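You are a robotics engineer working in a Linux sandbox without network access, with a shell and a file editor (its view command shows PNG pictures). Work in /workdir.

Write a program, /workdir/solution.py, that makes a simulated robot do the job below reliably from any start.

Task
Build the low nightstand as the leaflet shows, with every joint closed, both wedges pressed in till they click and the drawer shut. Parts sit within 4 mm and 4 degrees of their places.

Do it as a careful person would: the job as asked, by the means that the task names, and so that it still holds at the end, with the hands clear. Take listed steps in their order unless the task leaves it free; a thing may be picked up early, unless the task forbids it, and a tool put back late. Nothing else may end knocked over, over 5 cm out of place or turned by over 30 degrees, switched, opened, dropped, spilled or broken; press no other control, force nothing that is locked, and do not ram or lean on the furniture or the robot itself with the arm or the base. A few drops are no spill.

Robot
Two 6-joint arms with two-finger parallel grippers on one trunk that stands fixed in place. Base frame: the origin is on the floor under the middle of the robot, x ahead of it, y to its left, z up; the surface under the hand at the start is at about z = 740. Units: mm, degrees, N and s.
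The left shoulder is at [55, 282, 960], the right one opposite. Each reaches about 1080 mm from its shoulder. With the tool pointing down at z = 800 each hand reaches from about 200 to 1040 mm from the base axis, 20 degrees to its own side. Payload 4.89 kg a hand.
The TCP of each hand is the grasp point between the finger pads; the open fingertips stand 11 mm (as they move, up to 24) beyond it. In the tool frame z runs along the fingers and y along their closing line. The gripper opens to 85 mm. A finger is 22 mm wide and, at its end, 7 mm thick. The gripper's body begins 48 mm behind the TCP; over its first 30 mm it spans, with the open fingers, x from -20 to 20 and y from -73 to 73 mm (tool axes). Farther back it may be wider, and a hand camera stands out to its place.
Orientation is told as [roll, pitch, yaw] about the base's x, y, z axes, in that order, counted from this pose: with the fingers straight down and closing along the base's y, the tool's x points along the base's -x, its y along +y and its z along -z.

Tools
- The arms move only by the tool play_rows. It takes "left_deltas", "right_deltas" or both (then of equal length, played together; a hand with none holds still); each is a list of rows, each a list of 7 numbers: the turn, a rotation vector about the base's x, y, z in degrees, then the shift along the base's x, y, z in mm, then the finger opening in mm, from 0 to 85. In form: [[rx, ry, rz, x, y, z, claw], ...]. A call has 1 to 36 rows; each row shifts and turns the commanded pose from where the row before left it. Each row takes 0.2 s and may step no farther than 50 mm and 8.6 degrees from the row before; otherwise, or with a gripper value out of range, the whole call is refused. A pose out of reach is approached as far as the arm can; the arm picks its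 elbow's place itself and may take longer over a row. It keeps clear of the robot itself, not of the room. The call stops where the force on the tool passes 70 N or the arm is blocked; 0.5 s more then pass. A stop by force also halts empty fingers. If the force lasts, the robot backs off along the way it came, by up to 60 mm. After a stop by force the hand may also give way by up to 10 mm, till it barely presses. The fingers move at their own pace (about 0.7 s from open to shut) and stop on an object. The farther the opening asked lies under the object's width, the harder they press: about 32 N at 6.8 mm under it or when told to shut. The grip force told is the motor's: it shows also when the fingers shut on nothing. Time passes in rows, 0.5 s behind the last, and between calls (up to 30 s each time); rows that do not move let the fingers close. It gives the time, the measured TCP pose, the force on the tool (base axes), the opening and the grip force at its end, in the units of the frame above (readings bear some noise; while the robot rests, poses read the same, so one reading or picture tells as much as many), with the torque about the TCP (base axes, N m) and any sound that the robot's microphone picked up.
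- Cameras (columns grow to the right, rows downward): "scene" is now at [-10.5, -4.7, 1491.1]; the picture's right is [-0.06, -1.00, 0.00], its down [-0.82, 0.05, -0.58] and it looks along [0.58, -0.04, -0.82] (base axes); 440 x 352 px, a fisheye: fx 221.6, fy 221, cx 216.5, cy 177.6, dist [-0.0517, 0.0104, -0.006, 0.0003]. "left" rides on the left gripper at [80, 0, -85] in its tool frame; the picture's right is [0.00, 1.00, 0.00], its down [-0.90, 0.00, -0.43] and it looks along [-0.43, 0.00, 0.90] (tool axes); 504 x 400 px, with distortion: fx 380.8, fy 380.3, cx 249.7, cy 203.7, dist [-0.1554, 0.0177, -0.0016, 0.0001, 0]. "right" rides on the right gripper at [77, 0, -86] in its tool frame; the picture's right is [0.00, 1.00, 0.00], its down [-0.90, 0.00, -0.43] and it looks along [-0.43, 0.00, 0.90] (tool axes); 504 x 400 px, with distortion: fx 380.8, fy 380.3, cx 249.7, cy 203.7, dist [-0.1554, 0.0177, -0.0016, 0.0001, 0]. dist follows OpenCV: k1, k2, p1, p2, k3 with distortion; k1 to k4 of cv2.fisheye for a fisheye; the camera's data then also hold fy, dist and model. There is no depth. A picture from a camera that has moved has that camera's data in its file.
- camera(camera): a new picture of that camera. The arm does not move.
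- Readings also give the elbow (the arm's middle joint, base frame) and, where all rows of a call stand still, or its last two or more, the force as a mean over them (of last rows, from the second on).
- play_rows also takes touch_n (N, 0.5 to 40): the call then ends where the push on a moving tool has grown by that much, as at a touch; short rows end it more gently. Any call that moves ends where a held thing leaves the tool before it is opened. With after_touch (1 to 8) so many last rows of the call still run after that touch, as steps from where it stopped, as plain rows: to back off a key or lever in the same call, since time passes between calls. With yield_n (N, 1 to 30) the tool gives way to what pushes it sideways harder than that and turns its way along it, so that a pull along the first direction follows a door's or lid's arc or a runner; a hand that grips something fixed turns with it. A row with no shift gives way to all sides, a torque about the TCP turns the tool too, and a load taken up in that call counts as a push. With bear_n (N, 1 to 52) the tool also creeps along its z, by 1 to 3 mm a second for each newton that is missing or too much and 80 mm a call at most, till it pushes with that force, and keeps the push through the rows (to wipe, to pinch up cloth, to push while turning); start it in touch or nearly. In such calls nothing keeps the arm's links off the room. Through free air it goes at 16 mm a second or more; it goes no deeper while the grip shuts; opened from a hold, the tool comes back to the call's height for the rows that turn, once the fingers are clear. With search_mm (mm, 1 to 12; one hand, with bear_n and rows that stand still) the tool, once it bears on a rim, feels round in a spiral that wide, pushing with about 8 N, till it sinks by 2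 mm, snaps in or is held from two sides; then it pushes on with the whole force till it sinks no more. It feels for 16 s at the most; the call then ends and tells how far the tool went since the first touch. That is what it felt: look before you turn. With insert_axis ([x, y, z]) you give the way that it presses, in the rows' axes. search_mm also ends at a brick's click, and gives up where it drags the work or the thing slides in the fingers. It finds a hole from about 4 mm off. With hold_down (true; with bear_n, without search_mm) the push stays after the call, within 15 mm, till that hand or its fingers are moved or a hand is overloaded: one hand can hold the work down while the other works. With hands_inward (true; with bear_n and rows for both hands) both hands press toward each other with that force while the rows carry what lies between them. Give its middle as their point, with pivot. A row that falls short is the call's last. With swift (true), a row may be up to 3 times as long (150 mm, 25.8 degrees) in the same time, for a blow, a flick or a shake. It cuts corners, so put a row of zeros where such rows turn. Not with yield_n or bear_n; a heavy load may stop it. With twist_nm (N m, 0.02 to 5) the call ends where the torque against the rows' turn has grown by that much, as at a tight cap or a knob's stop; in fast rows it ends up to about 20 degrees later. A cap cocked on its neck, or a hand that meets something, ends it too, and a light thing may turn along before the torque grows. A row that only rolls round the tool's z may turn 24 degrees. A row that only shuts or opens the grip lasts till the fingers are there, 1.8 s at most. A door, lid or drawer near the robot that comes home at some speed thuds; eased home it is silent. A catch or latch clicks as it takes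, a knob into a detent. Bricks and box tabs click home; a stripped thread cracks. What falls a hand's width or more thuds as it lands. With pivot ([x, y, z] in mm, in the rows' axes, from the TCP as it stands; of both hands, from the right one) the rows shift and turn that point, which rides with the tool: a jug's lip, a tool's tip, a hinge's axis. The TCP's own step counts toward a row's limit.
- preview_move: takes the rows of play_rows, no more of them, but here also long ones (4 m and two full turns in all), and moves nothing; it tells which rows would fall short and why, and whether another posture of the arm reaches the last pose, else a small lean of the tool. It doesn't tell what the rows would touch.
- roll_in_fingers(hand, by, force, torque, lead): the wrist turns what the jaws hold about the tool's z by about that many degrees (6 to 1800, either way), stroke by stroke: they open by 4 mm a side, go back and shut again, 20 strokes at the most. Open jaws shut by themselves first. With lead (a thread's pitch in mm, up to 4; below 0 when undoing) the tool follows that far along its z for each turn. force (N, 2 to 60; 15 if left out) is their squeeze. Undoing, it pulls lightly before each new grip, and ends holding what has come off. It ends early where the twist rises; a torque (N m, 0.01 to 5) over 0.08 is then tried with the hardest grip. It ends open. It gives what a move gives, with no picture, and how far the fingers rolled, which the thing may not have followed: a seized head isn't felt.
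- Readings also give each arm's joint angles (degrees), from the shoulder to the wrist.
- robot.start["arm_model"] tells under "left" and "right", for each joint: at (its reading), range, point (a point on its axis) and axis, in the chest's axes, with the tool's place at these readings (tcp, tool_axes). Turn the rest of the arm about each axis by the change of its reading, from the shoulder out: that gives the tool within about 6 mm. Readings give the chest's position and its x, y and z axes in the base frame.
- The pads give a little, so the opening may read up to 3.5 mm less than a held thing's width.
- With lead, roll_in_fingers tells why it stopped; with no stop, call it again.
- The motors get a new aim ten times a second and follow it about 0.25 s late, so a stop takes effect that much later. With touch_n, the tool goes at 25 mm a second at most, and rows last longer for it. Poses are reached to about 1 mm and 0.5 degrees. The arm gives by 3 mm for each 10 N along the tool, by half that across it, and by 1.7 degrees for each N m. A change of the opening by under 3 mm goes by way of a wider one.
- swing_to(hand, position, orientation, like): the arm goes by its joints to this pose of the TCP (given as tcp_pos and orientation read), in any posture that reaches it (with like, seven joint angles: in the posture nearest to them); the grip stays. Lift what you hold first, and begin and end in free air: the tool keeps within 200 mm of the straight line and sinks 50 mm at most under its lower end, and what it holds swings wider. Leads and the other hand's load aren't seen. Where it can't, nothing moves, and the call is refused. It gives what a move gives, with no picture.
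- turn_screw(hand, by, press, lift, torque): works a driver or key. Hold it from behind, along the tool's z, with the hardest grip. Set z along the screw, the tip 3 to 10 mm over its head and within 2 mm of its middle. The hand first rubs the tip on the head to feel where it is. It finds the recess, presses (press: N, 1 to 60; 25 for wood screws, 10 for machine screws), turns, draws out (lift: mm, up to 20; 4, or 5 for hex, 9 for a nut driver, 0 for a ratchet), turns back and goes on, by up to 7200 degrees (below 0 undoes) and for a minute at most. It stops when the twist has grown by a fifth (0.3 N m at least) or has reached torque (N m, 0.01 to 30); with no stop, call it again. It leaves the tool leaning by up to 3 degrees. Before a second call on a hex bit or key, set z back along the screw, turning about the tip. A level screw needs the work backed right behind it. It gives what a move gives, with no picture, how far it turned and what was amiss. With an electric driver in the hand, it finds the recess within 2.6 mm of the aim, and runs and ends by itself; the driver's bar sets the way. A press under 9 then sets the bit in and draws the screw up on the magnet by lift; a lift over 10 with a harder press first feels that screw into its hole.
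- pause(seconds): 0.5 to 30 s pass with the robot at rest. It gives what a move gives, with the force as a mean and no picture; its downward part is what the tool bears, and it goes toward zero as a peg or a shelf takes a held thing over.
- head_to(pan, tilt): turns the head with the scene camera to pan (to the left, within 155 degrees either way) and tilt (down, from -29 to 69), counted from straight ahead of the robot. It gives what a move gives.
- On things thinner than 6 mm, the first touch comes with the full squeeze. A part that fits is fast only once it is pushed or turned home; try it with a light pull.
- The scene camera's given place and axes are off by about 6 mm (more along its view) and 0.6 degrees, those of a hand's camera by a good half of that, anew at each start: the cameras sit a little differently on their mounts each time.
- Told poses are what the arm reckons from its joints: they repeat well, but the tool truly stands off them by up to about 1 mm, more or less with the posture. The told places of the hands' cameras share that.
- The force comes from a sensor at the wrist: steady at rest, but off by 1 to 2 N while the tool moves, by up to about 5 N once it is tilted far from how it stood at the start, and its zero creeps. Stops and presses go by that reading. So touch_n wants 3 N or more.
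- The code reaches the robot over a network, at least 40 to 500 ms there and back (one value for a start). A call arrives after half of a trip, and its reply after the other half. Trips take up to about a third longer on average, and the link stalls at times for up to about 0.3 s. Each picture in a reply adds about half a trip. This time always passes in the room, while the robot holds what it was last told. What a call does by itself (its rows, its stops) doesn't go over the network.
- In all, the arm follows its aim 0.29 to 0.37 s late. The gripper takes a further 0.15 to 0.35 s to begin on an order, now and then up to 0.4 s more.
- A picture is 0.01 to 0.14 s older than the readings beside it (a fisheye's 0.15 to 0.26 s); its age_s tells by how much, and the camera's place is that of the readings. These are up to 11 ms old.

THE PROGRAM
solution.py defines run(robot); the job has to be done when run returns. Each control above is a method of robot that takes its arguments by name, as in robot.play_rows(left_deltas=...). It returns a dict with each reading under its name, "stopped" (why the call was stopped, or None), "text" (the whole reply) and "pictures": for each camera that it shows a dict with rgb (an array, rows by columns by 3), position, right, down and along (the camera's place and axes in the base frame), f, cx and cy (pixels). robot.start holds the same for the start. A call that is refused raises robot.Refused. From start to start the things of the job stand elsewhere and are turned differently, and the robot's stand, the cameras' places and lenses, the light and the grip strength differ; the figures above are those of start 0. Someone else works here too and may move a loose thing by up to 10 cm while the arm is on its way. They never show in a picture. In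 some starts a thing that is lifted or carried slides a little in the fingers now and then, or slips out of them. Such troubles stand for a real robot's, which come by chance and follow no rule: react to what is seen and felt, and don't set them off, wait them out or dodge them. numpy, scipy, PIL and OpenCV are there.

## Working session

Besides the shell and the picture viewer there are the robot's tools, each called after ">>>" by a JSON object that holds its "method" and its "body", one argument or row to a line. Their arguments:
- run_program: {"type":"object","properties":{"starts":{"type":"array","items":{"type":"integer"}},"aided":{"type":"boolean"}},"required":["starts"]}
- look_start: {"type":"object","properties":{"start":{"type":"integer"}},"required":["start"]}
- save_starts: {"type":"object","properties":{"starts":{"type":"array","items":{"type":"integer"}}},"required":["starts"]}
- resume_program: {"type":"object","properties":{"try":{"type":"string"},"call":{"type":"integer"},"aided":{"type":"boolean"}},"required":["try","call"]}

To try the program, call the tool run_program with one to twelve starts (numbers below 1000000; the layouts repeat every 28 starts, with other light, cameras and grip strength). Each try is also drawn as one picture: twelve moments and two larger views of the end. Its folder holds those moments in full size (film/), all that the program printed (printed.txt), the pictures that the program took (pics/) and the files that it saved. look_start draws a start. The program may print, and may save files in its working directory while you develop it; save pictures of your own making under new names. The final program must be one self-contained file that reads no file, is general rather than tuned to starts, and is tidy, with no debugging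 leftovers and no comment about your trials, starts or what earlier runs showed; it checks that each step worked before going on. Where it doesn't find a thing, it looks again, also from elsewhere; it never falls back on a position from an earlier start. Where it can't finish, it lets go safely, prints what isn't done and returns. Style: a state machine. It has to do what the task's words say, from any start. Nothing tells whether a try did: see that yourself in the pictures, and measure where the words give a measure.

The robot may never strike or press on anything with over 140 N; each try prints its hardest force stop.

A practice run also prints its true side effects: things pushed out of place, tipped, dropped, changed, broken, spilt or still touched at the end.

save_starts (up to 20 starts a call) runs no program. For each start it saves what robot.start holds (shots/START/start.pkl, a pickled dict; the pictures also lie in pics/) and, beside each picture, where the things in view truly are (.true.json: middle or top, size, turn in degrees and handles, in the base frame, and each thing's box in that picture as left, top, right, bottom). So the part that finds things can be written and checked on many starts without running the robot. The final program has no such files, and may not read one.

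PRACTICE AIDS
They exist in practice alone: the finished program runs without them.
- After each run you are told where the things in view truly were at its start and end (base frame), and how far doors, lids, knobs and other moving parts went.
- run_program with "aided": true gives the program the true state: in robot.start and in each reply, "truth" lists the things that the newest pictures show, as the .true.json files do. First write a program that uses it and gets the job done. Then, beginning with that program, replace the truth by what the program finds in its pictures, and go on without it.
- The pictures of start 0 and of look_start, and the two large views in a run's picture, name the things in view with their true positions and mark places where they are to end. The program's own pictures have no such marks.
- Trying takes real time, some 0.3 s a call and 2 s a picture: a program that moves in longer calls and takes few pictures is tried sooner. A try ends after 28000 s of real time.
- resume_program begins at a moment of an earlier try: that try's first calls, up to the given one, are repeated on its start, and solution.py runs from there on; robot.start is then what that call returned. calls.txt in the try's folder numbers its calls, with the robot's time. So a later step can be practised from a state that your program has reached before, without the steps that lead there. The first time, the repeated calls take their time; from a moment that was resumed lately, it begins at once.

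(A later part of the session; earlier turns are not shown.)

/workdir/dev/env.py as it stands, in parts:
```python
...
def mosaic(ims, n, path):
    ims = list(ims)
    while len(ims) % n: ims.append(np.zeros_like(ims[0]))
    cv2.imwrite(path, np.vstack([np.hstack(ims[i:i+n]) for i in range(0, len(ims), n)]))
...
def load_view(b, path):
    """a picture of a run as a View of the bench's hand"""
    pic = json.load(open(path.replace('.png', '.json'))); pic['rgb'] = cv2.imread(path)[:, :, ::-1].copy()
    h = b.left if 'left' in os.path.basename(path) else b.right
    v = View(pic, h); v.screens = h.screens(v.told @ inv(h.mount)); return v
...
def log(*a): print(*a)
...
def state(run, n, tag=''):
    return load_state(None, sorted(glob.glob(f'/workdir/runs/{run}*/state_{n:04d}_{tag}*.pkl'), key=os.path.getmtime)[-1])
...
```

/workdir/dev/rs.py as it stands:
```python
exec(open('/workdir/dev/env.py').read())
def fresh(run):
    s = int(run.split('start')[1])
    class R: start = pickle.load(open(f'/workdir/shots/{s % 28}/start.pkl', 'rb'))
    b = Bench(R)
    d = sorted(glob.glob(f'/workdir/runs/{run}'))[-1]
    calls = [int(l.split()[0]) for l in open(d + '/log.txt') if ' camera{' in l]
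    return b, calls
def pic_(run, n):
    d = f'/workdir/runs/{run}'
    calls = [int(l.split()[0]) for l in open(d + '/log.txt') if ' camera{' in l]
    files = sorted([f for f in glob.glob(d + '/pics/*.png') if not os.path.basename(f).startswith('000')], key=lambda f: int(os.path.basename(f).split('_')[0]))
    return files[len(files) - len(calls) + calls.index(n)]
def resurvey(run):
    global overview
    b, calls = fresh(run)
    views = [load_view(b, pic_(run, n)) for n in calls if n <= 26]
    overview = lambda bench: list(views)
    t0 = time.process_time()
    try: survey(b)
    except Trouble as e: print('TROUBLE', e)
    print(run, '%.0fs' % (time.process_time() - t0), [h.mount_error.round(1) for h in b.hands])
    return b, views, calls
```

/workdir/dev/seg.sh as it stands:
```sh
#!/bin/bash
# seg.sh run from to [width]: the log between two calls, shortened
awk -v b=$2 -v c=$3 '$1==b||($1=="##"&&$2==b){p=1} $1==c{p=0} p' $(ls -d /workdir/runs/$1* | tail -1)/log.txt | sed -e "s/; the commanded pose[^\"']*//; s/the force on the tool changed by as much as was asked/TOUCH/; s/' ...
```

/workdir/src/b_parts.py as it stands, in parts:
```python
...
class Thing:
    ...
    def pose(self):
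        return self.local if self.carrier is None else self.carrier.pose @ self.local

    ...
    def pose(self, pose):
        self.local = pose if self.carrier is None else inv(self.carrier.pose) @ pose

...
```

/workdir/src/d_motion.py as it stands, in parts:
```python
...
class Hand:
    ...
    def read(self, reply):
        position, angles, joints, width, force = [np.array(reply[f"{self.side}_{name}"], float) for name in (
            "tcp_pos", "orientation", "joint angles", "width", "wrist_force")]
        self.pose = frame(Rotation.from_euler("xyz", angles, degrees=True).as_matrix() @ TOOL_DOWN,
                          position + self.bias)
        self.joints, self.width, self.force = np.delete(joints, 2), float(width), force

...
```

>>> {"method": "run_program", "body": {
  "starts": [15,16,17,18,19,30,31,33,36,37,39,42],
  "aided": true
}}

```text
start 15: the program ran to its end; ended at 1555 s after 530 calls; force stops 0; side effects: none; picture: runs/038_start15/film.png
truly, at the start (base frame, mm): nightstand base middle [925.0, -126.0, 759.0], turned -89.0 degrees; grooved post middle [892.0, -321.0, 755.0], turned -89.0 degrees; left side arm middle [789.0, -565.0, 765.0], turned 150.0 degrees; grooved post middle [909.0, -387.0, 755.0], turned -91.0 degrees; right side arm middle [972.0, -590.0, 765.0], turned 32.0 degrees; back board middle [900.0, 97.0, 791.0], turned 0.0 degrees; back board middle [900.0, 147.0, 791.0], turned 0.0 degrees; back board middle [900.0, 197.0, 791.0], turned 0.0 degrees; lugged top panel middle [900.0, 247.0, 861.0], turned 0.0 degrees; oak-fronted drawer box middle [895.0, 407.0, 790.0], turned 175.0 degrees; walnut wedge middle [753.0, -80.0, 765.0], turned -90.0 degrees; walnut wedge middle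 [753.0, -140.0, 765.0], turned -90.0 degrees
truly, at the end (base frame, mm): nightstand base middle [812.0, -309.0, 759.0], turned -174.0 degrees; grooved post middle [690.0, -429.0, 910.0], turned 6.0 degrees; left side arm middle [937.0, -301.0, 1020.0], turned -174.0 degrees; grooved post middle [955.0, -402.0, 910.0], turned -174.0 degrees; right side arm middle [688.0, -326.0, 1020.0], turned -174.0 degrees; back board middle [823.0, -417.0, 823.0], turned -174.0 degrees; back board middle [823.0, -416.0, 913.0], turned -174.0 degrees; back board middle [823.0, -414.0, 1002.0], turned 6.0 degrees; lugged top panel middle [813.0, -314.0, 1053.0], turned 6.0 degrees; oak-fronted drawer box middle [810.0, -287.0, 1023.0], turned -174.0 degrees
PICK_UP: the right hand was stopped: stopped in row 9 (right hand): the force on the tool changed by as much as was asked; the commanded pose now lies on the row's line, as far along as the tool got
PICK_UP: the post slipped out of the right hand
The nightstand is built.
calls 530 t 1555.4 made 11

start 16: the program ran to its end; ended at 1565 s after 548 calls; force stops 0; side effects: none; picture: runs/038_start16/film.png
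truly, at the start (base frame, mm): nightstand base middle [915.0, -116.0, 759.0], turned -94.0 degrees; grooved post middle [895.0, -321.0, 755.0], turned -87.0 degrees; left side arm middle [786.0, -595.0, 765.0], turned 146.0 degrees; grooved post middle [891.0, -395.0, 755.0], turned -88.0 degrees; right side arm middle [1011.0, -559.0, 765.0], turned 38.0 degrees; back board middle [900.0, 97.0, 791.0], turned 0.0 degrees; back board middle [900.0, 147.0, 791.0], turned 0.0 degrees; back board middle [900.0, 197.0, 791.0], turned 0.0 degrees; lugged top panel middle [900.0, 247.0, 861.0], turned 0.0 degrees; oak-fronted drawer box middle [945.0, 397.0, 790.0], turned 176.0 degrees; walnut wedge middle [753.0, -80.0, 765.0], turned -90.0 degrees; walnut wedge middle [753.0, -140.0, 765.0], turned -90.0 degrees
truly, at the end (base frame, mm): nightstand base middle [813.0, -309.0, 759.0], turned -174.0 degrees; grooved post middle [692.0, -430.0, 910.0], turned 6.0 degrees; left side arm middle [938.0, -302.0, 1020.0], turned -174.0 degrees; grooved post middle [956.0, -403.0, 910.0], turned -174.0 degrees; right side arm middle [689.0, -327.0, 1020.0], turned -174.0 degrees; back board middle [824.0, -418.0, 823.0], turned -174.0 degrees; back board middle [825.0, -417.0, 913.0], turned -174.0 degrees; back board middle [824.0, -415.0, 1002.0], turned -174.0 degrees; lugged top panel middle [814.0, -315.0, 1053.0], turned 6.0 degrees; oak-fronted drawer box middle [811.0, -287.0, 1023.0], turned -174.0 degrees
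The nightstand is built.
calls 548 t 1565.1 made 11

start 17: the program ran to its end; ended at 1418 s after 494 calls; force stops 0; side effects: none; picture: runs/038_start17/film.png
truly, at the start (base frame, mm): nightstand base middle [934.0, -126.0, 759.0], turned -91.0 degrees; grooved post middle [952.0, -324.0, 755.0], turned -89.0 degrees; left side arm middle [801.0, -551.0, 765.0], turned 140.0 degrees; grooved post middle [908.0, -384.0, 755.0], turned -89.0 degrees; right side arm middle [1077.0, -574.0, 765.0], turned 50.0 degrees; back board middle [900.0, 97.0, 791.0], turned 0.0 degrees; back board middle [900.0, 147.0, 791.0], turned 0.0 degrees; back board middle [900.0, 197.0, 791.0], turned 0.0 degrees; lugged top panel middle [900.0, 247.0, 861.0], turned 0.0 degrees; oak-fronted drawer box middle [899.0, 423.0, 790.0], turned 180.0 degrees; walnut wedge middle [753.0, -80.0, 765.0], turned -90.0 degrees; walnut wedge middle [753.0, -140.0, 765.0], turned -90.0 degrees
truly, at the end (base frame, mm): nightstand base middle [814.0, -308.0, 759.0], turned -174.0 degrees; grooved post middle [692.0, -428.0, 910.0], turned 6.0 degrees; left side arm middle [939.0, -301.0, 1020.0], turned -174.0 degrees; grooved post middle [957.0, -402.0, 910.0], turned -174.0 degrees; right side arm middle [690.0, -325.0, 1020.0], turned -174.0 degrees; back board middle [825.0, -416.0, 823.0], turned -174.0 degrees; back board middle [824.0, -415.0, 913.0], turned -174.0 degrees; back board middle [824.0, -413.0, 1002.0], turned 6.0 degrees; lugged top panel middle [814.0, -313.0, 1053.0], turned 6.0 degrees; oak-fronted drawer box middle [813.0, -286.0, 1023.0], turned -174.0 degrees
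The nightstand is built.
calls 494 t 1418.1 made 11

start 18: the program ran to its end; ended at 1753 s after 587 calls; force stops 0; side effects: none; picture: runs/038_start18/film.png
truly, at the start (base frame, mm): nightstand base middle [923.0, -103.0, 759.0], turned -93.0 degrees; grooved post middle [946.0, -303.0, 755.0], turned -92.0 degrees; left side arm middle [800.0, -565.0, 765.0], turned 152.0 degrees; grooved post middle [956.0, -390.0, 755.0], turned -93.0 degrees; right side arm middle [1033.0, -560.0, 765.0], turned 48.0 degrees; back board middle [900.0, 97.0, 791.0], turned 0.0 degrees; back board middle [900.0, 147.0, 791.0], turned 0.0 degrees; back board middle [900.0, 197.0, 791.0], turned 0.0 degrees; lugged top panel middle [900.0, 247.0, 861.0], turned 0.0 degrees; oak-fronted drawer box middle [925.0, 415.0, 790.0], turned 177.0 degrees; walnut wedge middle [753.0, -80.0, 765.0], turned -90.0 degrees; walnut wedge middle [753.0, -140.0, 765.0], turned -90.0 degrees
truly, at the end (base frame, mm): nightstand base middle [814.0, -312.0, 759.0], turned -175.0 degrees; grooved post middle [689.0, -430.0, 910.0], turned 5.0 degrees; left side arm middle [939.0, -307.0, 1020.0], turned -175.0 degrees; grooved post middle [955.0, -409.0, 910.0], turned -176.0 degrees; right side arm middle [690.0, -327.0, 1020.0], turned -176.0 degrees; back board middle [822.0, -421.0, 823.0], turned -175.0 degrees; back board middle [822.0, -419.0, 913.0], turned -175.0 degrees; back board middle [822.0, -418.0, 1002.0], turned 5.0 degrees; lugged top panel middle [814.0, -317.0, 1053.0], turned 4.0 degrees; oak-fronted drawer box middle [813.0, -290.0, 1023.0], turned -175.0 degrees
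The nightstand is built.
calls 587 t 1753.4 made 11

start 19: the program ran to its end; ended at 1620 s after 593 calls; force stops 0; side effects: none; picture: runs/038_start19/film.png
truly, at the start (base frame, mm): nightstand base middle [927.0, -112.0, 759.0], turned -93.0 degrees; grooved post middle [928.0, -308.0, 755.0], turned -92.0 degrees; left side arm middle [795.0, -584.0, 765.0], turned 145.0 degrees; grooved post middle [882.0, -375.0, 755.0], turned -87.0 degrees; right side arm middle [994.0, -559.0, 765.0], turned 44.0 degrees; back board middle [900.0, 97.0, 791.0], turned 0.0 degrees; back board middle [900.0, 147.0, 791.0], turned 0.0 degrees; back board middle [900.0, 197.0, 791.0], turned 0.0 degrees; lugged top panel middle [900.0, 247.0, 861.0], turned 0.0 degrees; oak-fronted drawer box middle [893.0, 432.0, 790.0], turned -180.0 degrees; walnut wedge middle [753.0, -80.0, 765.0], turned -90.0 degrees; walnut wedge middle [753.0, -140.0, 765.0], turned -90.0 degrees
truly, at the end (base frame, mm): nightstand base middle [814.0, -312.0, 759.0], turned -175.0 degrees; grooved post middle [690.0, -430.0, 910.0], turned 5.0 degrees; left side arm middle [939.0, -307.0, 1020.0], turned -175.0 degrees; right side arm middle [690.0, -327.0, 1020.0], turned -175.0 degrees; back board middle [823.0, -421.0, 823.0], turned -175.0 degrees; back board middle [823.0, -419.0, 913.0], turned -175.0 degrees; lugged top panel middle [815.0, -317.0, 1053.0], turned 5.0 degrees; oak-fronted drawer box middle [812.0, -290.0, 1023.0], turned -175.0 degrees; walnut wedge middle [955.0, -405.0, 1079.0], turned 5.0 degrees; walnut wedge middle [690.0, -427.0, 1079.0], turned 5.0 degrees
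PICK_UP: the back board is not where it was
The nightstand is built.
calls 593 t 1619.8 made 11

start 30: the program ran to its end; ended at 1648 s after 562 calls; force stops 0; side effects: none; picture: runs/038_start30/film.png
truly, at the start (base frame, mm): nightstand base middle [926.0, -108.0, 759.0], turned -80.0 degrees; grooved post middle [905.0, -315.0, 755.0], turned -89.0 degrees; left side arm middle [789.0, -572.0, 765.0], turned 156.0 degrees; grooved post middle [907.0, -379.0, 755.0], turned -90.0 degrees; right side arm middle [1094.0, -554.0, 765.0], turned 19.0 degrees; back board middle [900.0, 97.0, 791.0], turned 0.0 degrees; back board middle [900.0, 147.0, 791.0], turned 0.0 degrees; back board middle [900.0, 197.0, 791.0], turned 0.0 degrees; lugged top panel middle [900.0, 247.0, 861.0], turned 0.0 degrees; oak-fronted drawer box middle [918.0, 409.0, 790.0], turned 175.0 degrees; walnut wedge middle [753.0, -80.0, 765.0], turned -90.0 degrees; walnut wedge middle [753.0, -140.0, 765.0], turned -90.0 degrees
truly, at the end (base frame, mm): nightstand base middle [818.0, -315.0, 759.0], turned -177.0 degrees; grooved post middle [692.0, -430.0, 910.0], turned 3.0 degrees; left side arm middle [943.0, -313.0, 1020.0], turned -177.0 degrees; grooved post middle [957.0, -414.0, 910.0], turned -177.0 degrees; right side arm middle [694.0, -327.0, 1020.0], turned -177.0 degrees; back board middle [825.0, -424.0, 823.0], turned -177.0 degrees; back board middle [825.0, -422.0, 913.0], turned -177.0 degrees; lugged top panel middle [819.0, -320.0, 1053.0], turned 3.0 degrees; oak-fronted drawer box middle [817.0, -293.0, 1023.0], turned -177.0 degrees; walnut wedge middle [957.0, -412.0, 1079.0], turned 3.0 degrees; walnut wedge middle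 [691.0, -427.0, 1079.0], turned 3.0 degrees
CHECK: the post is not where it was
The nightstand is built.
calls 562 t 1648.3 made 11

start 31: the program ran to its end; ended at 1545 s after 570 calls; force stops 0; side effects: none; picture: runs/038_start31/film.png
truly, at the start (base frame, mm): nightstand base middle [950.0, -111.0, 759.0], turned -85.0 degrees; grooved post middle [907.0, -327.0, 755.0], turned -89.0 degrees; left side arm middle [788.0, -560.0, 765.0], turned 163.0 degrees; grooved post middle [943.0, -390.0, 755.0], turned -91.0 degrees; right side arm middle [943.0, -592.0, 765.0], turned 27.0 degrees; back board middle [900.0, 97.0, 791.0], turned 0.0 degrees; back board middle [900.0, 147.0, 791.0], turned 0.0 degrees; back board middle [900.0, 197.0, 791.0], turned 0.0 degrees; lugged top panel middle [900.0, 247.0, 861.0], turned 0.0 degrees; oak-fronted drawer box middle [898.0, 414.0, 790.0], turned 174.0 degrees; walnut wedge middle [753.0, -80.0, 765.0], turned -90.0 degrees; walnut wedge middle [753.0, -140.0, 765.0], turned -90.0 degrees
truly, at the end (base frame, mm): nightstand base middle [815.0, -311.0, 759.0], turned -176.0 degrees; grooved post middle [690.0, -428.0, 910.0], turned 4.0 degrees; left side arm middle [941.0, -307.0, 1020.0], turned -176.0 degrees; grooved post middle [956.0, -409.0, 910.0], turned -176.0 degrees; right side arm middle [691.0, -325.0, 1020.0], turned -176.0 degrees; back board middle [824.0, -420.0, 823.0], turned -176.0 degrees; back board middle [824.0, -419.0, 913.0], turned -176.0 degrees; back board middle [823.0, -417.0, 1002.0], turned 4.0 degrees; lugged top panel middle [815.0, -316.0, 1053.0], turned 4.0 degrees; oak-fronted drawer box middle [814.0, -289.0, 1023.0], turned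 -176.0 degrees
The nightstand is built.
calls 570 t 1545.0 made 11

start 33: the program ran to its end; ended at 1544 s after 525 calls; force stops 0; side effects: none; picture: runs/038_start33/film.png
truly, at the start (base frame, mm): nightstand base middle [926.0, -108.0, 759.0], turned -94.0 degrees; grooved post middle [880.0, -311.0, 755.0], turned -89.0 degrees; left side arm middle [793.0, -556.0, 765.0], turned 165.0 degrees; grooved post middle [892.0, -385.0, 755.0], turned -94.0 degrees; right side arm middle [1036.0, -569.0, 765.0], turned 19.0 degrees; back board middle [900.0, 97.0, 791.0], turned 0.0 degrees; back board middle [900.0, 147.0, 791.0], turned 0.0 degrees; back board middle [900.0, 197.0, 791.0], turned 0.0 degrees; lugged top panel middle [900.0, 247.0, 861.0], turned 0.0 degrees; oak-fronted drawer box middle [905.0, 421.0, 790.0], turned -177.0 degrees; walnut wedge middle [753.0, -80.0, 765.0], turned -90.0 degrees; walnut wedge middle [753.0, -140.0, 765.0], turned -90.0 degrees
truly, at the end (base frame, mm): nightstand base middle [815.0, -310.0, 759.0], turned -175.0 degrees; grooved post middle [693.0, -429.0, 910.0], turned 5.0 degrees; left side arm middle [941.0, -304.0, 1020.0], turned -175.0 degrees; grooved post middle [958.0, -405.0, 910.0], turned -175.0 degrees; right side arm middle [691.0, -327.0, 1020.0], turned -175.0 degrees; back board middle [825.0, -419.0, 823.0], turned -175.0 degrees; back board middle [826.0, -417.0, 913.0], turned -175.0 degrees; back board middle [826.0, -416.0, 1002.0], turned -175.0 degrees; lugged top panel middle [816.0, -315.0, 1053.0], turned 5.0 degrees; oak-fronted drawer box middle [815.0, -288.0, 1023.0], turned -175.0 degrees
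SLIDE: the left side arm is not where it was
The nightstand is built.
calls 525 t 1543.7 made 11

start 36: the program ran to its end; ended at 1962 s after 613 calls; force stops 0; side effects: none; picture: runs/038_start36/film.png
truly, at the start (base frame, mm): nightstand base middle [922.0, -120.0, 759.0], turned -85.0 degrees; grooved post middle [928.0, -318.0, 755.0], turned -92.0 degrees; left side arm middle [817.0, -575.0, 765.0], turned 151.0 degrees; grooved post middle [905.0, -385.0, 755.0], turned -92.0 degrees; right side arm middle [973.0, -557.0, 765.0], turned 29.0 degrees; back board middle [900.0, 97.0, 791.0], turned 0.0 degrees; back board middle [900.0, 147.0, 791.0], turned 0.0 degrees; back board middle [900.0, 197.0, 791.0], turned 0.0 degrees; lugged top panel middle [900.0, 247.0, 861.0], turned 0.0 degrees; oak-fronted drawer box middle [984.0, 406.0, 790.0], turned -178.0 degrees; walnut wedge middle [753.0, -80.0, 765.0], turned -90.0 degrees; walnut wedge middle [753.0, -140.0, 765.0], turned -90.0 degrees
truly, at the end (base frame, mm): nightstand base middle [813.0, -312.0, 759.0], turned -175.0 degrees; grooved post middle [689.0, -433.0, 910.0], turned 5.0 degrees; left side arm middle [833.0, -598.0, 765.0], turned 164.0 degrees; grooved post middle [955.0, -410.0, 910.0], turned -175.0 degrees; right side arm middle [946.0, -616.0, 765.0], turned 30.0 degrees; back board middle [823.0, -421.0, 823.0], turned -175.0 degrees; back board middle [823.0, -421.0, 913.0], turned -175.0 degrees; back board middle [822.0, -422.0, 1002.0], turned -175.0 degrees; lugged top panel middle [900.0, 247.0, 861.0], turned 0.0 degrees; oak-fronted drawer box middle [984.0, 406.0, 790.0], turned -178.0 degrees
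PICK_UP: the left side arm slipped out of the right hand
FIND: the left side arm is not where it was
PLAN: there is no way to get the left side arm to its place
FIND: the left side arm is not where it was
FIND: the left side arm is not where it was
FIND: the left side arm is not where it was
FIND: the left side arm is not where it was
FIND: the left side arm is not where it was
SLIDE: the left side arm is not where it was
calls 613 t 1961.6 made 5

start 37: the program ran to its end; ended at 1771 s after 608 calls; force stops 0; side effects: none; picture: runs/038_start37/film.png
truly, at the start (base frame, mm): nightstand base middle [918.0, -111.0, 759.0], turned -91.0 degrees; grooved post middle [887.0, -304.0, 755.0], turned -90.0 degrees; left side arm middle [817.0, -564.0, 765.0], turned 161.0 degrees; grooved post middle [898.0, -381.0, 755.0], turned -90.0 degrees; right side arm middle [1022.0, -562.0, 765.0], turned 15.0 degrees; back board middle [900.0, 97.0, 791.0], turned 0.0 degrees; back board middle [900.0, 147.0, 791.0], turned 0.0 degrees; back board middle [900.0, 197.0, 791.0], turned 0.0 degrees; lugged top panel middle [900.0, 247.0, 861.0], turned 0.0 degrees; oak-fronted drawer box middle [945.0, 399.0, 790.0], turned 172.0 degrees; walnut wedge middle [753.0, -80.0, 765.0], turned -90.0 degrees; walnut wedge middle [753.0, -140.0, 765.0], turned -90.0 degrees
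truly, at the end (base frame, mm): nightstand base middle [813.0, -310.0, 759.0], turned -175.0 degrees; grooved post middle [690.0, -429.0, 910.0], turned 5.0 degrees; left side arm middle [939.0, -304.0, 1020.0], turned -175.0 degrees; grooved post middle [956.0, -405.0, 910.0], turned -175.0 degrees; right side arm middle [689.0, -326.0, 1020.0], turned -175.0 degrees; back board middle [823.0, -419.0, 823.0], turned -175.0 degrees; back board middle [823.0, -417.0, 913.0], turned 5.0 degrees; back board middle [824.0, -416.0, 1002.0], turned 5.0 degrees; lugged top panel middle [813.0, -315.0, 1053.0], turned 5.0 degrees; oak-fronted drawer box middle [813.0, -288.0, 1023.0], turned -175.0 degrees
JOIN: the back board has shifted too far in the right hand
JOIN: the back board slipped out of the right hand
PICK_UP: the back board is not where it was
PICK_UP: the back board is not where it was
The nightstand is built.
calls 608 t 1770.6 made 11

start 39: the program ran to its end; ended at 1316 s after 412 calls; force stops 0; side effects: low board on the floor; picture: runs/038_start39/film.png
truly, at the start (base frame, mm): nightstand base middle [917.0, -119.0, 759.0], turned -87.0 degrees; grooved post middle [905.0, -315.0, 755.0], turned -89.0 degrees; left side arm middle [778.0, -582.0, 765.0], turned 152.0 degrees; grooved post middle [943.0, -392.0, 755.0], turned -91.0 degrees; right side arm middle [1008.0, -554.0, 765.0], turned -2.0 degrees; back board middle [900.0, 97.0, 791.0], turned 0.0 degrees; back board middle [900.0, 147.0, 791.0], turned 0.0 degrees; back board middle [900.0, 197.0, 791.0], turned 0.0 degrees; lugged top panel middle [900.0, 247.0, 861.0], turned 0.0 degrees; oak-fronted drawer box middle [892.0, 427.0, 790.0], turned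 -176.0 degrees; walnut wedge middle [753.0, -80.0, 765.0], turned -90.0 degrees; walnut wedge middle [753.0, -140.0, 765.0], turned -90.0 degrees
truly, at the end (base frame, mm): nightstand base middle [814.0, -311.0, 759.0], turned -175.0 degrees; grooved post middle [692.0, -433.0, 909.0], turned 5.0 degrees; left side arm middle [763.0, -649.0, 765.0], turned -177.0 degrees; grooved post middle [958.0, -408.0, 910.0], turned -175.0 degrees; right side arm middle [1008.0, -554.0, 765.0], turned -2.0 degrees; back board middle [824.0, -420.0, 823.0], turned -175.0 degrees; back board middle [826.0, -421.0, 913.0], turned -175.0 degrees; lugged top panel middle [900.0, 247.0, 861.0], turned 0.0 degrees; oak-fronted drawer box middle [892.0, 427.0, 790.0], turned -176.0 degrees
PRESS: the back board is not where it was
HAND_OVER: the back board slipped out of the left hand
PLAN: there is no way to get the back board to its place
PLAN: there is no way to get the back board to its place
PLAN: there is no way to get the back board to its place
PLAN: there is no way to get the back board to its place
PLAN: there is no way to get the back board to its place
PLAN: there is no way to get the back board to its place
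PLAN: there is no way to get the back board to its place
PLAN: there is no way to get the back board to its place
calls 412 t 1315.4 made 4

start 42: the program ran to its end; ended at 1587 s after 543 calls; force stops 0; side effects: none; picture: runs/038_start42/film.png
truly, at the start (base frame, mm): nightstand base middle [926.0, -119.0, 759.0], turned -91.0 degrees; grooved post middle [894.0, -310.0, 755.0], turned -92.0 degrees; left side arm middle [796.0, -568.0, 765.0], turned 164.0 degrees; grooved post middle [914.0, -367.0, 755.0], turned -90.0 degrees; right side arm middle [991.0, -560.0, 765.0], turned 49.0 degrees; back board middle [900.0, 97.0, 791.0], turned 0.0 degrees; back board middle [900.0, 147.0, 791.0], turned 0.0 degrees; back board middle [900.0, 197.0, 791.0], turned 0.0 degrees; lugged top panel middle [900.0, 247.0, 861.0], turned 0.0 degrees; oak-fronted drawer box middle [873.0, 431.0, 790.0], turned 179.0 degrees; walnut wedge middle [753.0, -80.0, 765.0], turned -90.0 degrees; walnut wedge middle [753.0, -140.0, 765.0], turned -90.0 degrees
truly, at the end (base frame, mm): nightstand base middle [812.0, -309.0, 759.0], turned -174.0 degrees; grooved post middle [691.0, -430.0, 910.0], turned 6.0 degrees; left side arm middle [937.0, -301.0, 1020.0], turned -174.0 degrees; grooved post middle [956.0, -402.0, 910.0], turned -174.0 degrees; right side arm middle [689.0, -328.0, 1020.0], turned -174.0 degrees; back board middle [824.0, -418.0, 823.0], turned -174.0 degrees; back board middle [824.0, -416.0, 913.0], turned -174.0 degrees; lugged top panel middle [813.0, -314.0, 1053.0], turned 6.0 degrees; oak-fronted drawer box middle [809.0, -287.0, 1023.0], turned -174.0 degrees; walnut wedge middle [956.0, -399.0, 1079.0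], turned 6.0 degrees; walnut wedge middle [691.0, -428.0, 1079.0], turned 6.0 degrees
PICK_UP: the post is not where it was
The nightstand is built.
calls 543 t 1587.4 made 11
```

```bash
cd /workdir; uptime; for s in 39 36; do echo == $s; grep -E "^##|^!!|FOUND|STEP" runs/038_start$s/log.txt | cut -c1-170 | awk -v s=$s '{a[NR]=$0} END{n=(s==39?42:48); for(i=NR-n;i<=NR;i++) print a[i]}'; done; ls -l --time-style=full-iso runs/038_start*/log.txt runs/038_start*/state_0026* | awk '{print $7, $9}'
```

```text
 03:21:15 up 18:33,  0 users,  load average: 0.02, 0.30, 0.61
== 39
!! TROUBLE 310 PLAN there is no way to get the back board to its place
## 310 FIND top back board t=892
   FOUND base [ 814. -311.  759.] mine-true [0.3, -0.2, -0.0] tilt 0 3.7s
## 314 FIND top back board t=930
   FOUND back board [1191. -532.  777.] mine-true [366.5, -111.7, -45.9] tilt 0 29.5s
## 324 FIND top back board t=949
!! TROUBLE 324 PLAN there is no way to get the back board to its place
## 324 FIND top back board t=949
   FOUND base [ 815. -311.  759.] mine-true [0.7, -0.0, -0.0] tilt 0 3.4s
## 329 FIND top back board t=989
   FOUND back board [1262. -537.  766.] mine-true [438.5, -117.1, -57.1] tilt 0 35.4s
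## 340 FIND top back board t=1011
!! TROUBLE 340 PLAN there is no way to get the back board to its place
## 340 FIND top back board t=1011
   FOUND base [ 814. -311.  759.] mine-true [0.2, 0.1, -0.0] tilt 0 3.8s
## 344 FIND top back board t=1049
   FOUND back board [1180. -535.  774.] mine-true [355.8, -114.9, -49.2] tilt 0 34.7s
## 354 FIND top back board t=1073
!! TROUBLE 354 PLAN there is no way to get the back board to its place
## 354 FIND top back board t=1073
   FOUND base [ 813. -311.  759.] mine-true [-0.9, -0.4, -0.0] tilt 0 3.7s
## 358 FIND top back board t=1111
   FOUND back board [1251. -528.  774.] mine-true [427.2, -108.1, -49.2] tilt 0 33.6s
## 368 FIND top back board t=1133
!! TROUBLE 368 PLAN there is no way to get the back board to its place
## 368 FIND top back board t=1133
   FOUND base [ 813. -312.  759.] mine-true [-0.9, -0.6, 0.0] tilt 0 3.5s
## 372 FIND top back board t=1171
   FOUND back board [1191. -534.  776.] mine-true [367.1, -114.0, -46.6] tilt 0 31.5s
## 382 FIND top back board t=1194
!! TROUBLE 382 PLAN there is no way to get the back board to its place
## 382 FIND top back board t=1194
   FOUND base [ 815. -310.  759.] mine-true [1.3, 0.7, 0.0] tilt 0 2.9s
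## 387 FIND top back board t=1234
   FOUND back board [1262. -537.  766.] mine-true [438.1, -116.9, -57.3] tilt 0 30.4s
## 398 FIND top back board t=1255
!! TROUBLE 398 PLAN there is no way to get the back board to its place
## 398 FIND top back board t=1255
   FOUND base [ 813. -311.  759.] mine-true [-0.9, -0.3, 0.0] tilt 0 3.1s
## 402 FIND top back board t=1293
   FOUND back board [1251. -564.  777.] mine-true [427.1, -144.4, -45.8] tilt 0 28.6s
## 412 FIND top back board t=1315
!! TROUBLE 412 PLAN there is no way to get the back board to its place
== 36
## 181 HAND_OVER lowest back board t=468
   STEP JOIN hand 1 w 8.0 cover 0.31 [ -0. -37. 103.] [ 0.    0.01 -1.  ] station None None 1.1s
## 191 JOIN lowest back board t=503
## 208 CHECK lowest back board t=563
   STEP PICK_UP hand 0 w 8.0 cover 0.88 [ 0. 59. 83.] [-0.   -0.71 -0.71] station [820. -18. 929.] 2553 7.9s
## 214 PICK_UP middle back board t=586
   STEP HAND_OVER hand 0 w 8.0 cover 0.90 [ 0. 63. 82.] [-0.   -0.71 -0.7 ] station [864.  71. 935.] 2553 3.4s
## 223 HAND_OVER middle back board t=619
   STEP JOIN hand 1 w 8.0 cover 1.00 [ 0.  1. 62.] [-0.   -0.01 -1.  ] station None None 1.6s
## 234 JOIN middle back board t=658
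## 249 CHECK middle back board t=708
   STEP PICK_UP hand 0 w 8.0 cover 1.00 [ 0. 99. 76.] [-0.   -0.97 -0.26] station [ 796.  139. 1049.] 926 3.5s
## 254 PICK_UP top back board t=724
   STEP HAND_OVER hand 0 w 8.0 cover 1.00 [  0. 104.  77.] [ 0.   -0.97 -0.26] station [ 897.   87. 1013.] 2552 3.8s
## 263 HAND_OVER top back board t=753
   STEP JOIN hand 1 w 8.0 cover 1.00 [ 0. -4. 55.] [-0.   -0.05 -1.  ] station None None 2.0s
## 276 JOIN top back board t=800
## 291 CHECK top back board t=848
   STEP PICK_UP hand 1 w 38.0 cover 0.32 [-109.  -27.    9.] [-0.26  0.97  0.  ] station [ 750. -650.  756.] None 3.8s
## 296 PICK_UP left side arm t=861
   STEP SET_DOWN hand 1 w 38.0 cover 0.35 [-108.  -26.    9.] [-0.26  0.96  0.  ] station [ 846. -614.  796.] None 2.8s
## 302 SET_DOWN left side arm t=879
   STEP PICK_UP hand 1 w 38.0 cover 0.35 [-119.  -25.    9.] [0.5  0.87 0.  ] station None None 0.4s
## 309 PICK_UP left side arm t=899
!! TROUBLE 315 PICK_UP the left side arm slipped out of the right hand
## 317 FIND left side arm t=920
!! TROUBLE 354 FIND the left side arm is not where it was
## 354 FIND left side arm t=1030
   FOUND left side arm [1167.  469.  838.] mine-true [221.0, 1085.0, 73.0] tilt 90 636.1s
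## 390 FIND left side arm t=1160
!! TROUBLE 390 PLAN there is no way to get the left side arm to its place
## 390 FIND left side arm t=1160
   FOUND base [ 815. -312.  759.] mine-true [1.5, 0.3, -0.0] tilt 0 3.1s
## 394 FIND left side arm t=1197
!! TROUBLE 431 FIND the left side arm is not where it was
## 431 FIND left side arm t=1299
!! TROUBLE 467 FIND the left side arm is not where it was
## 467 FIND left side arm t=1424
!! TROUBLE 503 FIND the left side arm is not where it was
## 503 FIND left side arm t=1551
!! TROUBLE 539 FIND the left side arm is not where it was
## 539 FIND left side arm t=1677
!! TROUBLE 575 FIND the left side arm is not where it was
## 575 FIND left side arm t=1805
   FOUND left side arm [ 818. -614.  794.] mine-true [-14.8, -15.9, 29.0] tilt 90 99.7s
## 611 FIND left side arm t=1931
   STEP SLIDE left side arm [-53.  31.   0.] [ 0.  0. -1.] 0.9s
## 611 SLIDE left side arm t=1931
!! TROUBLE 613 SLIDE the left side arm is not where it was
02:05:09.816627524 runs/038_start15/log.txt
01:23:27.371350682 runs/038_start15/state_0026_CHOOSE.pkl
02:06:24.007697833 runs/038_start16/log.txt
01:24:19.779348329 runs/038_start16/state_0026_CHOOSE.pkl
02:00:41.895256209 runs/038_start17/log.txt
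01:21:47.963355147 runs/038_start17/state_0026_CHOOSE.pkl
02:09:39.315226197 runs/038_start18/log.txt
01:22:02.031354515 runs/038_start18/state_0026_CHOOSE.pkl
02:07:53.628655479 runs/038_start19/log.txt
01:24:24.683348109 runs/038_start19/state_0026_CHOOSE.pkl
02:08:19.877918274 runs/038_start30/log.txt
01:24:24.467348118 runs/038_start30/state_0026_CHOOSE.pkl
02:05:07.678176259 runs/038_start31/log.txt
01:23:34.079350381 runs/038_start31/state_0026_CHOOSE.pkl
02:04:37.779239739 runs/038_start33/log.txt
01:23:51.743349588 runs/038_start33/state_0026_CHOOSE.pkl
03:16:04.132368138 runs/038_start36/log.txt
01:22:34.359353063 runs/038_start36/state_0026_CHOOSE.pkl
02:09:46.566714890 runs/038_start37/log.txt
01:23:41.379350053 runs/038_start37/state_0026_CHOOSE.pkl
02:06:25.731234891 runs/038_start39/log.txt
01:22:16.851353849 runs/038_start39/state_0026_CHOOSE.pkl
02:06:59.636857107 runs/038_start42/log.txt
01:24:34.893192899 runs/038_start42/state_0026_CHOOSE.pkl
```

```bash
cd /workdir; dev/seg.sh 038_start36 302 334 170; cat > /tmp/t.py <<'E'
exec(open('/workdir/dev/rs.py').read())
run='038_start36'
B = state(run, 317, 'FIND'); b = B.bench; p = B.part
calls = [int(l.split()[0]) for l in open(f'/workdir/runs/{run}/log.txt') if ' camera{' in l]
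cs = [n for n in calls if 317 < n <= 354]; print(cs)
views = [load_view(b, pic_(run, n)) for n in cs[:6]]
print(p.rested.round(2), p.pose.round(2))
mosaic([np.ascontiguousarray(v.rgb[::-1, ::-1, ::-1]) for v in views], 3, '/tmp/a.png'); print('ok')
E
python /tmp/t.py
```

```text
   FIT left side arm 1 n=352 share=0.80 moved [ 1.   0.  -1.1  0.1 -0.1 -0.1] mine-true [1.8 0.4 1.0] tilt 90
   FIT left side arm 1 n=352 share=0.80 moved [ 1.   0.  -1.1  0.1 -0.1 -0.1] mine-true [1.8 0.4 1.0] tilt 90
   STEP SET_DOWN hand 1 w 38.0 cover 0.35 [-108.  -26.    9.] [-0.26  0.96  0.  ] station [ 846. -614.  796.] None 2.8s
## 302 SET_DOWN left side arm
303  Rx33 d=[-19.2 15.4 46.0] c=0 -> [817.7 -620.5 868.7] [89.8 0.1 -71.1] F[3.7 1.0 -8.8] M[0.14 -0.4 -0.12] w=38.1 g=33.4 
   FIT left side arm 1 n=361 share=0.80 moved [-1.6  0.1  1.8  0.3 -0.7 -0. ] mine-true [0.3 0.0 1.2] tilt 1
305  Rx4 d=[-2.2 0.6 -28.4] c=0 -> [815.3 -620.0 840.2] [90.4 0.3 -70.6] F[4.2 1.8 -9.0] M[0.16 -0.45 -0.21] w=38.1 g=34.0 
306 T4} Rx7 d=[0.2 0.0 -20.0] c=0 -> [815.9 -619.7 828.7] [90.5 -0.2 -70.1] F[4.5 1.2 -5.1] M[0.15 -0.54 -0.08] w=38.1 g=33.9 [" 7 : TOUCH's line as far along as the tool
307  Rx1 d=[0.0 0.0 0.0] c=64 -> [815.9 -619.7 828.8] [90.5 -0.2 -70.1] F[3.6 1.3 -4.7] M[0.19 -0.59 -0.16] w=64.3 g=0.0 
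308  Rx6 d=[-62.1 -22.5 -0.6] c=64 -> [753.4 -642.1 828.3] [90.7 0.2 -70.3] F[3.4 2.1 -4.8] M[0.2 -0.6 -0.28] w=64.3 g=0.1 
   FIT left side arm 1 n=567 share=0.76 moved [ 1.4  0.1  0.  -0.  -0.   0.7] mine-true [0.8 0.1 0.0] tilt 0
   STEP PICK_UP hand 1 w 38.0 cover 0.35 [-119.  -25.    9.] [0.5  0.87 0.  ] station None None 0.4s
## 309 PICK_UP left side arm
310  Rx36 d=[8.1 60.8 6.3] c=64 -> [761.8 -581.2 834.0] [-90.6 -1.8 64.8] F[6.1 -1.3 -3.7] M[-0.24 -0.48 -0.38] w=64.3 g=0.0 
311  Rx1 d=[-2.0 -0.1 -6.2] c=64 -> [760.0 -582.0 828.3] [-90.3 0.2 64.5] F[6.2 -1.7 -4.2] M[-0.27 -0.56 -0.34] w=64.3 g=0.1 
   FIT left side arm 1 n=603 share=0.73 moved [-0.5 -1.   0.  -0.   0.   0.1] mine-true [0.3 -0.9 0.0] tilt 0
313 T12} Rx9 d=[58.3 -28.7 0.5] c=64 -> [818.2 -610.6 828.9] [-90.0 -0.2 64.5] F[5.6 -1.5 -4.4] M[-0.3 -0.55 -0.32] w=64.3 g=0.0 
314  Rx1 d=[0.0 0.0 0.0] c=0 -> [818.2 -610.6 829.1] [-90.0 -0.2 64.5] F[5.7 -1.8 -4.5] M[-0.36 -0.59 -0.3] w=38.1 g=33.7 
315  Rx5 d=[0.0 0.0 40.0] c=0 -> [818.5 -610.8 867.7] [-89.7 -0.1 64.5] F[5.7 -2.3 -9.1] M[-0.28 -0.43 -0.25] w=9.9 g=33.4 
!! TROUBLE 315 PICK_UP the left side arm slipped out of the right hand
316  Rx1 d=[0.0 0.0 0.0] c=22 -> [818.6 -610.9 868.2] [-89.5 0.0 64.5] F[5.6 -1.6 -9.0] M[-0.27 -0.44 -0.32] w=22.1 g=1.9 
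317 T25} Rx6 d=[-45.0 0.0 0.0] c=22 -> [773.5 -610.4 867.9] [-89.5 0.0 64.6] F[6.3 -1.7 -9.1] M[-0.28 -0.45 -0.34] w=22.1 g=1.8 
## 317 FIND left side arm
318  Rx36 d=[137.9 -182.9 40.4] c=85 -> [910.9 -793.4 909.3] [-52.6 12.0 70.8] F[3.3 -2.6 -3.1] M[0.03 0.01 -0.06] w=85.1 g=0.1 
319  Rx19 d=[-134.0 -58.4 67.6] c=85 -> [777.5 -851.6 976.3] [-0.5 -24.0 74.8] F[-1.1 2.7 -1.1] M[-0.29 -0.1 -0.16] w=85.1 g=0.1 
321  Rx9 d=[-163.7 163.6 -0.8] c=85 -> [613.9 -687.7 975.6] [-0.1 -24.6 15.1] F[0.2 -0.6 -1.8] M[0.11 -0.05 -0.05] w=85.1 g=0.0 
323  Rx14 d=[210.8 105.9 90.8] c=85 -> [824.8 -581.8 1066.4] [0.2 11.3 -74.9] F[-1.7 1.2 -1.5] M[-0.14 -0.21 -0.07] w=85.1 g=0.1 
   FIT left side arm 3 n=1137 share=0.34 moved [-33.7  20.6   0.   -0.    0.    1. ] mine-true [-28.4 -9.3 29.0] tilt 90
325  Rx6 d=[50.7 95.3 -30.5] c=85 -> [875.5 -486.6 1036.1] [0.3 -6.5 -105.0] F[0.3 -0.4 -0.6] M[0.04 0.05 -0.04] w=85.1 g=0.1 
327  Rx13 d=[-180.1 -103.5 -0.5] c=85 -> [695.3 -590.1 1035.3] [-0.1 -6.6 -15.0] F[0.6 0.1 -0.5] M[-0.03 0.09 -0.05] w=85.1 g=0.2 
329  Lx12 d=[205.8 -387.2 -170.0] c=85 -> [705.9 -8.3 959.4] [0.1 -19.3 -19.9] F[1.0 0.7 -1.0] M[-0.11 0.11 -0.04] w=85.1 g=0.1 
331  Lx7 d=[108.7 199.5 91.2] c=85 -> [814.9 190.6 1050.1] [-0.2 -9.9 -65.1] F[1.3 -0.4 0.1] M[0.05 0.17 -0.03] w=85.1 g=0.0 
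333  Lx9 d=[-18.3 -23.7 43.5] c=85 -> [796.2 167.4 1094.0] [0.2 0.6 -9.8] F[1.2 -0.6 -0.8] M[0.07 0.19 0.01] w=85.1 g=0.1 
[320, 322, 324, 326, 328, 330, 332, 334, 336, 338, 340, 343, 345, 347, 349, 351, 353]
[[   0.08    1.     -0.    854.1 ]
 [  -1.      0.08    0.   -727.44]
 [   0.     -0.      1.    820.01]
 [   0.      0.      0.      1.  ]] [[   0.08    1.      0.    854.37]
 [  -1.      0.08   -0.   -727.61]
 [  -0.     -0.      1.    858.78]
 [   0.      0.      0.      1.  ]]
ok
```

```bash
cd /workdir; grep -n -E "^##|^!!|FOUND|STEP" runs/038_start39/log.txt | cut -c1-170 | sed -n '/lowest back board/,/TROUBLE 310/p' | head -50
```

```text
230:## 151 TOW lowest back board t=369
247:   STEP PICK_UP hand 0 w 8.0 cover 1.00 [ 0. 97. 71.] [-0.   -0.87 -0.5 ] station [810.  52. 908.] 2406 5.1s
248:## 163 PICK_UP lowest back board t=407
262:   STEP HAND_OVER hand 0 w 8.0 cover 1.00 [-0. 95. 72.] [ 0.   -0.86 -0.5 ] station [ 781.  -24. 1030.] 2406 1.6s
263:## 172 HAND_OVER lowest back board t=435
280:   STEP JOIN hand 1 w 8.0 cover 0.31 [  0. -36. 103.] [-0.    0.02 -1.  ] station None None 1.1s
281:## 184 JOIN lowest back board t=472
309:## 199 CHECK lowest back board t=530
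323:   STEP PICK_UP hand 0 w 8.0 cover 0.88 [ 0. 59. 83.] [-0.   -0.71 -0.71] station [820. -18. 929.] 2553 7.2s
324:## 205 PICK_UP middle back board t=549
338:   STEP HAND_OVER hand 0 w 8.0 cover 0.88 [ 0. 59. 83.] [-0.   -0.71 -0.7 ] station [864.  71. 935.] 2553 2.9s
339:## 214 HAND_OVER middle back board t=581
353:   STEP JOIN hand 1 w 8.0 cover 1.00 [ 0.  1. 60.] [ 0.   -0.02 -1.  ] station None None 1.2s
354:## 225 JOIN middle back board t=620
383:## 242 CHECK middle back board t=671
400:## 247 PRESS middle back board t=687
404:!! TROUBLE 249 PRESS the back board is not where it was
405:## 249 FIND middle back board t=699
412:   FOUND base [ 813. -311.  759.] mine-true [-0.8, -0.4, -0.0] tilt 0 3.2s
413:## 253 FIND middle back board t=710
414:## 253 CHECK middle back board t=710
427:   STEP PICK_UP hand 0 w 8.0 cover 1.00 [ 0. 99. 76.] [-0.   -0.97 -0.26] station [899.  23. 929.] 2190 2.8s
428:## 258 PICK_UP top back board t=728
442:   STEP HAND_OVER hand 0 w 8.0 cover 1.00 [-0. 99. 75.] [-0.   -0.97 -0.26] station [845.  39. 967.] 2559 3.9s
443:## 267 HAND_OVER top back board t=755
447:!! TROUBLE 270 HAND_OVER the back board slipped out of the left hand
449:## 271 FIND top back board t=779
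490:   FOUND back board [1261. -570.  744.] mine-true [437.4, -149.9, -79.0] tilt 0 155.6s
491:## 310 FIND top back board t=892
492:!! TROUBLE 310 PLAN there is no way to get the back board to its place
```

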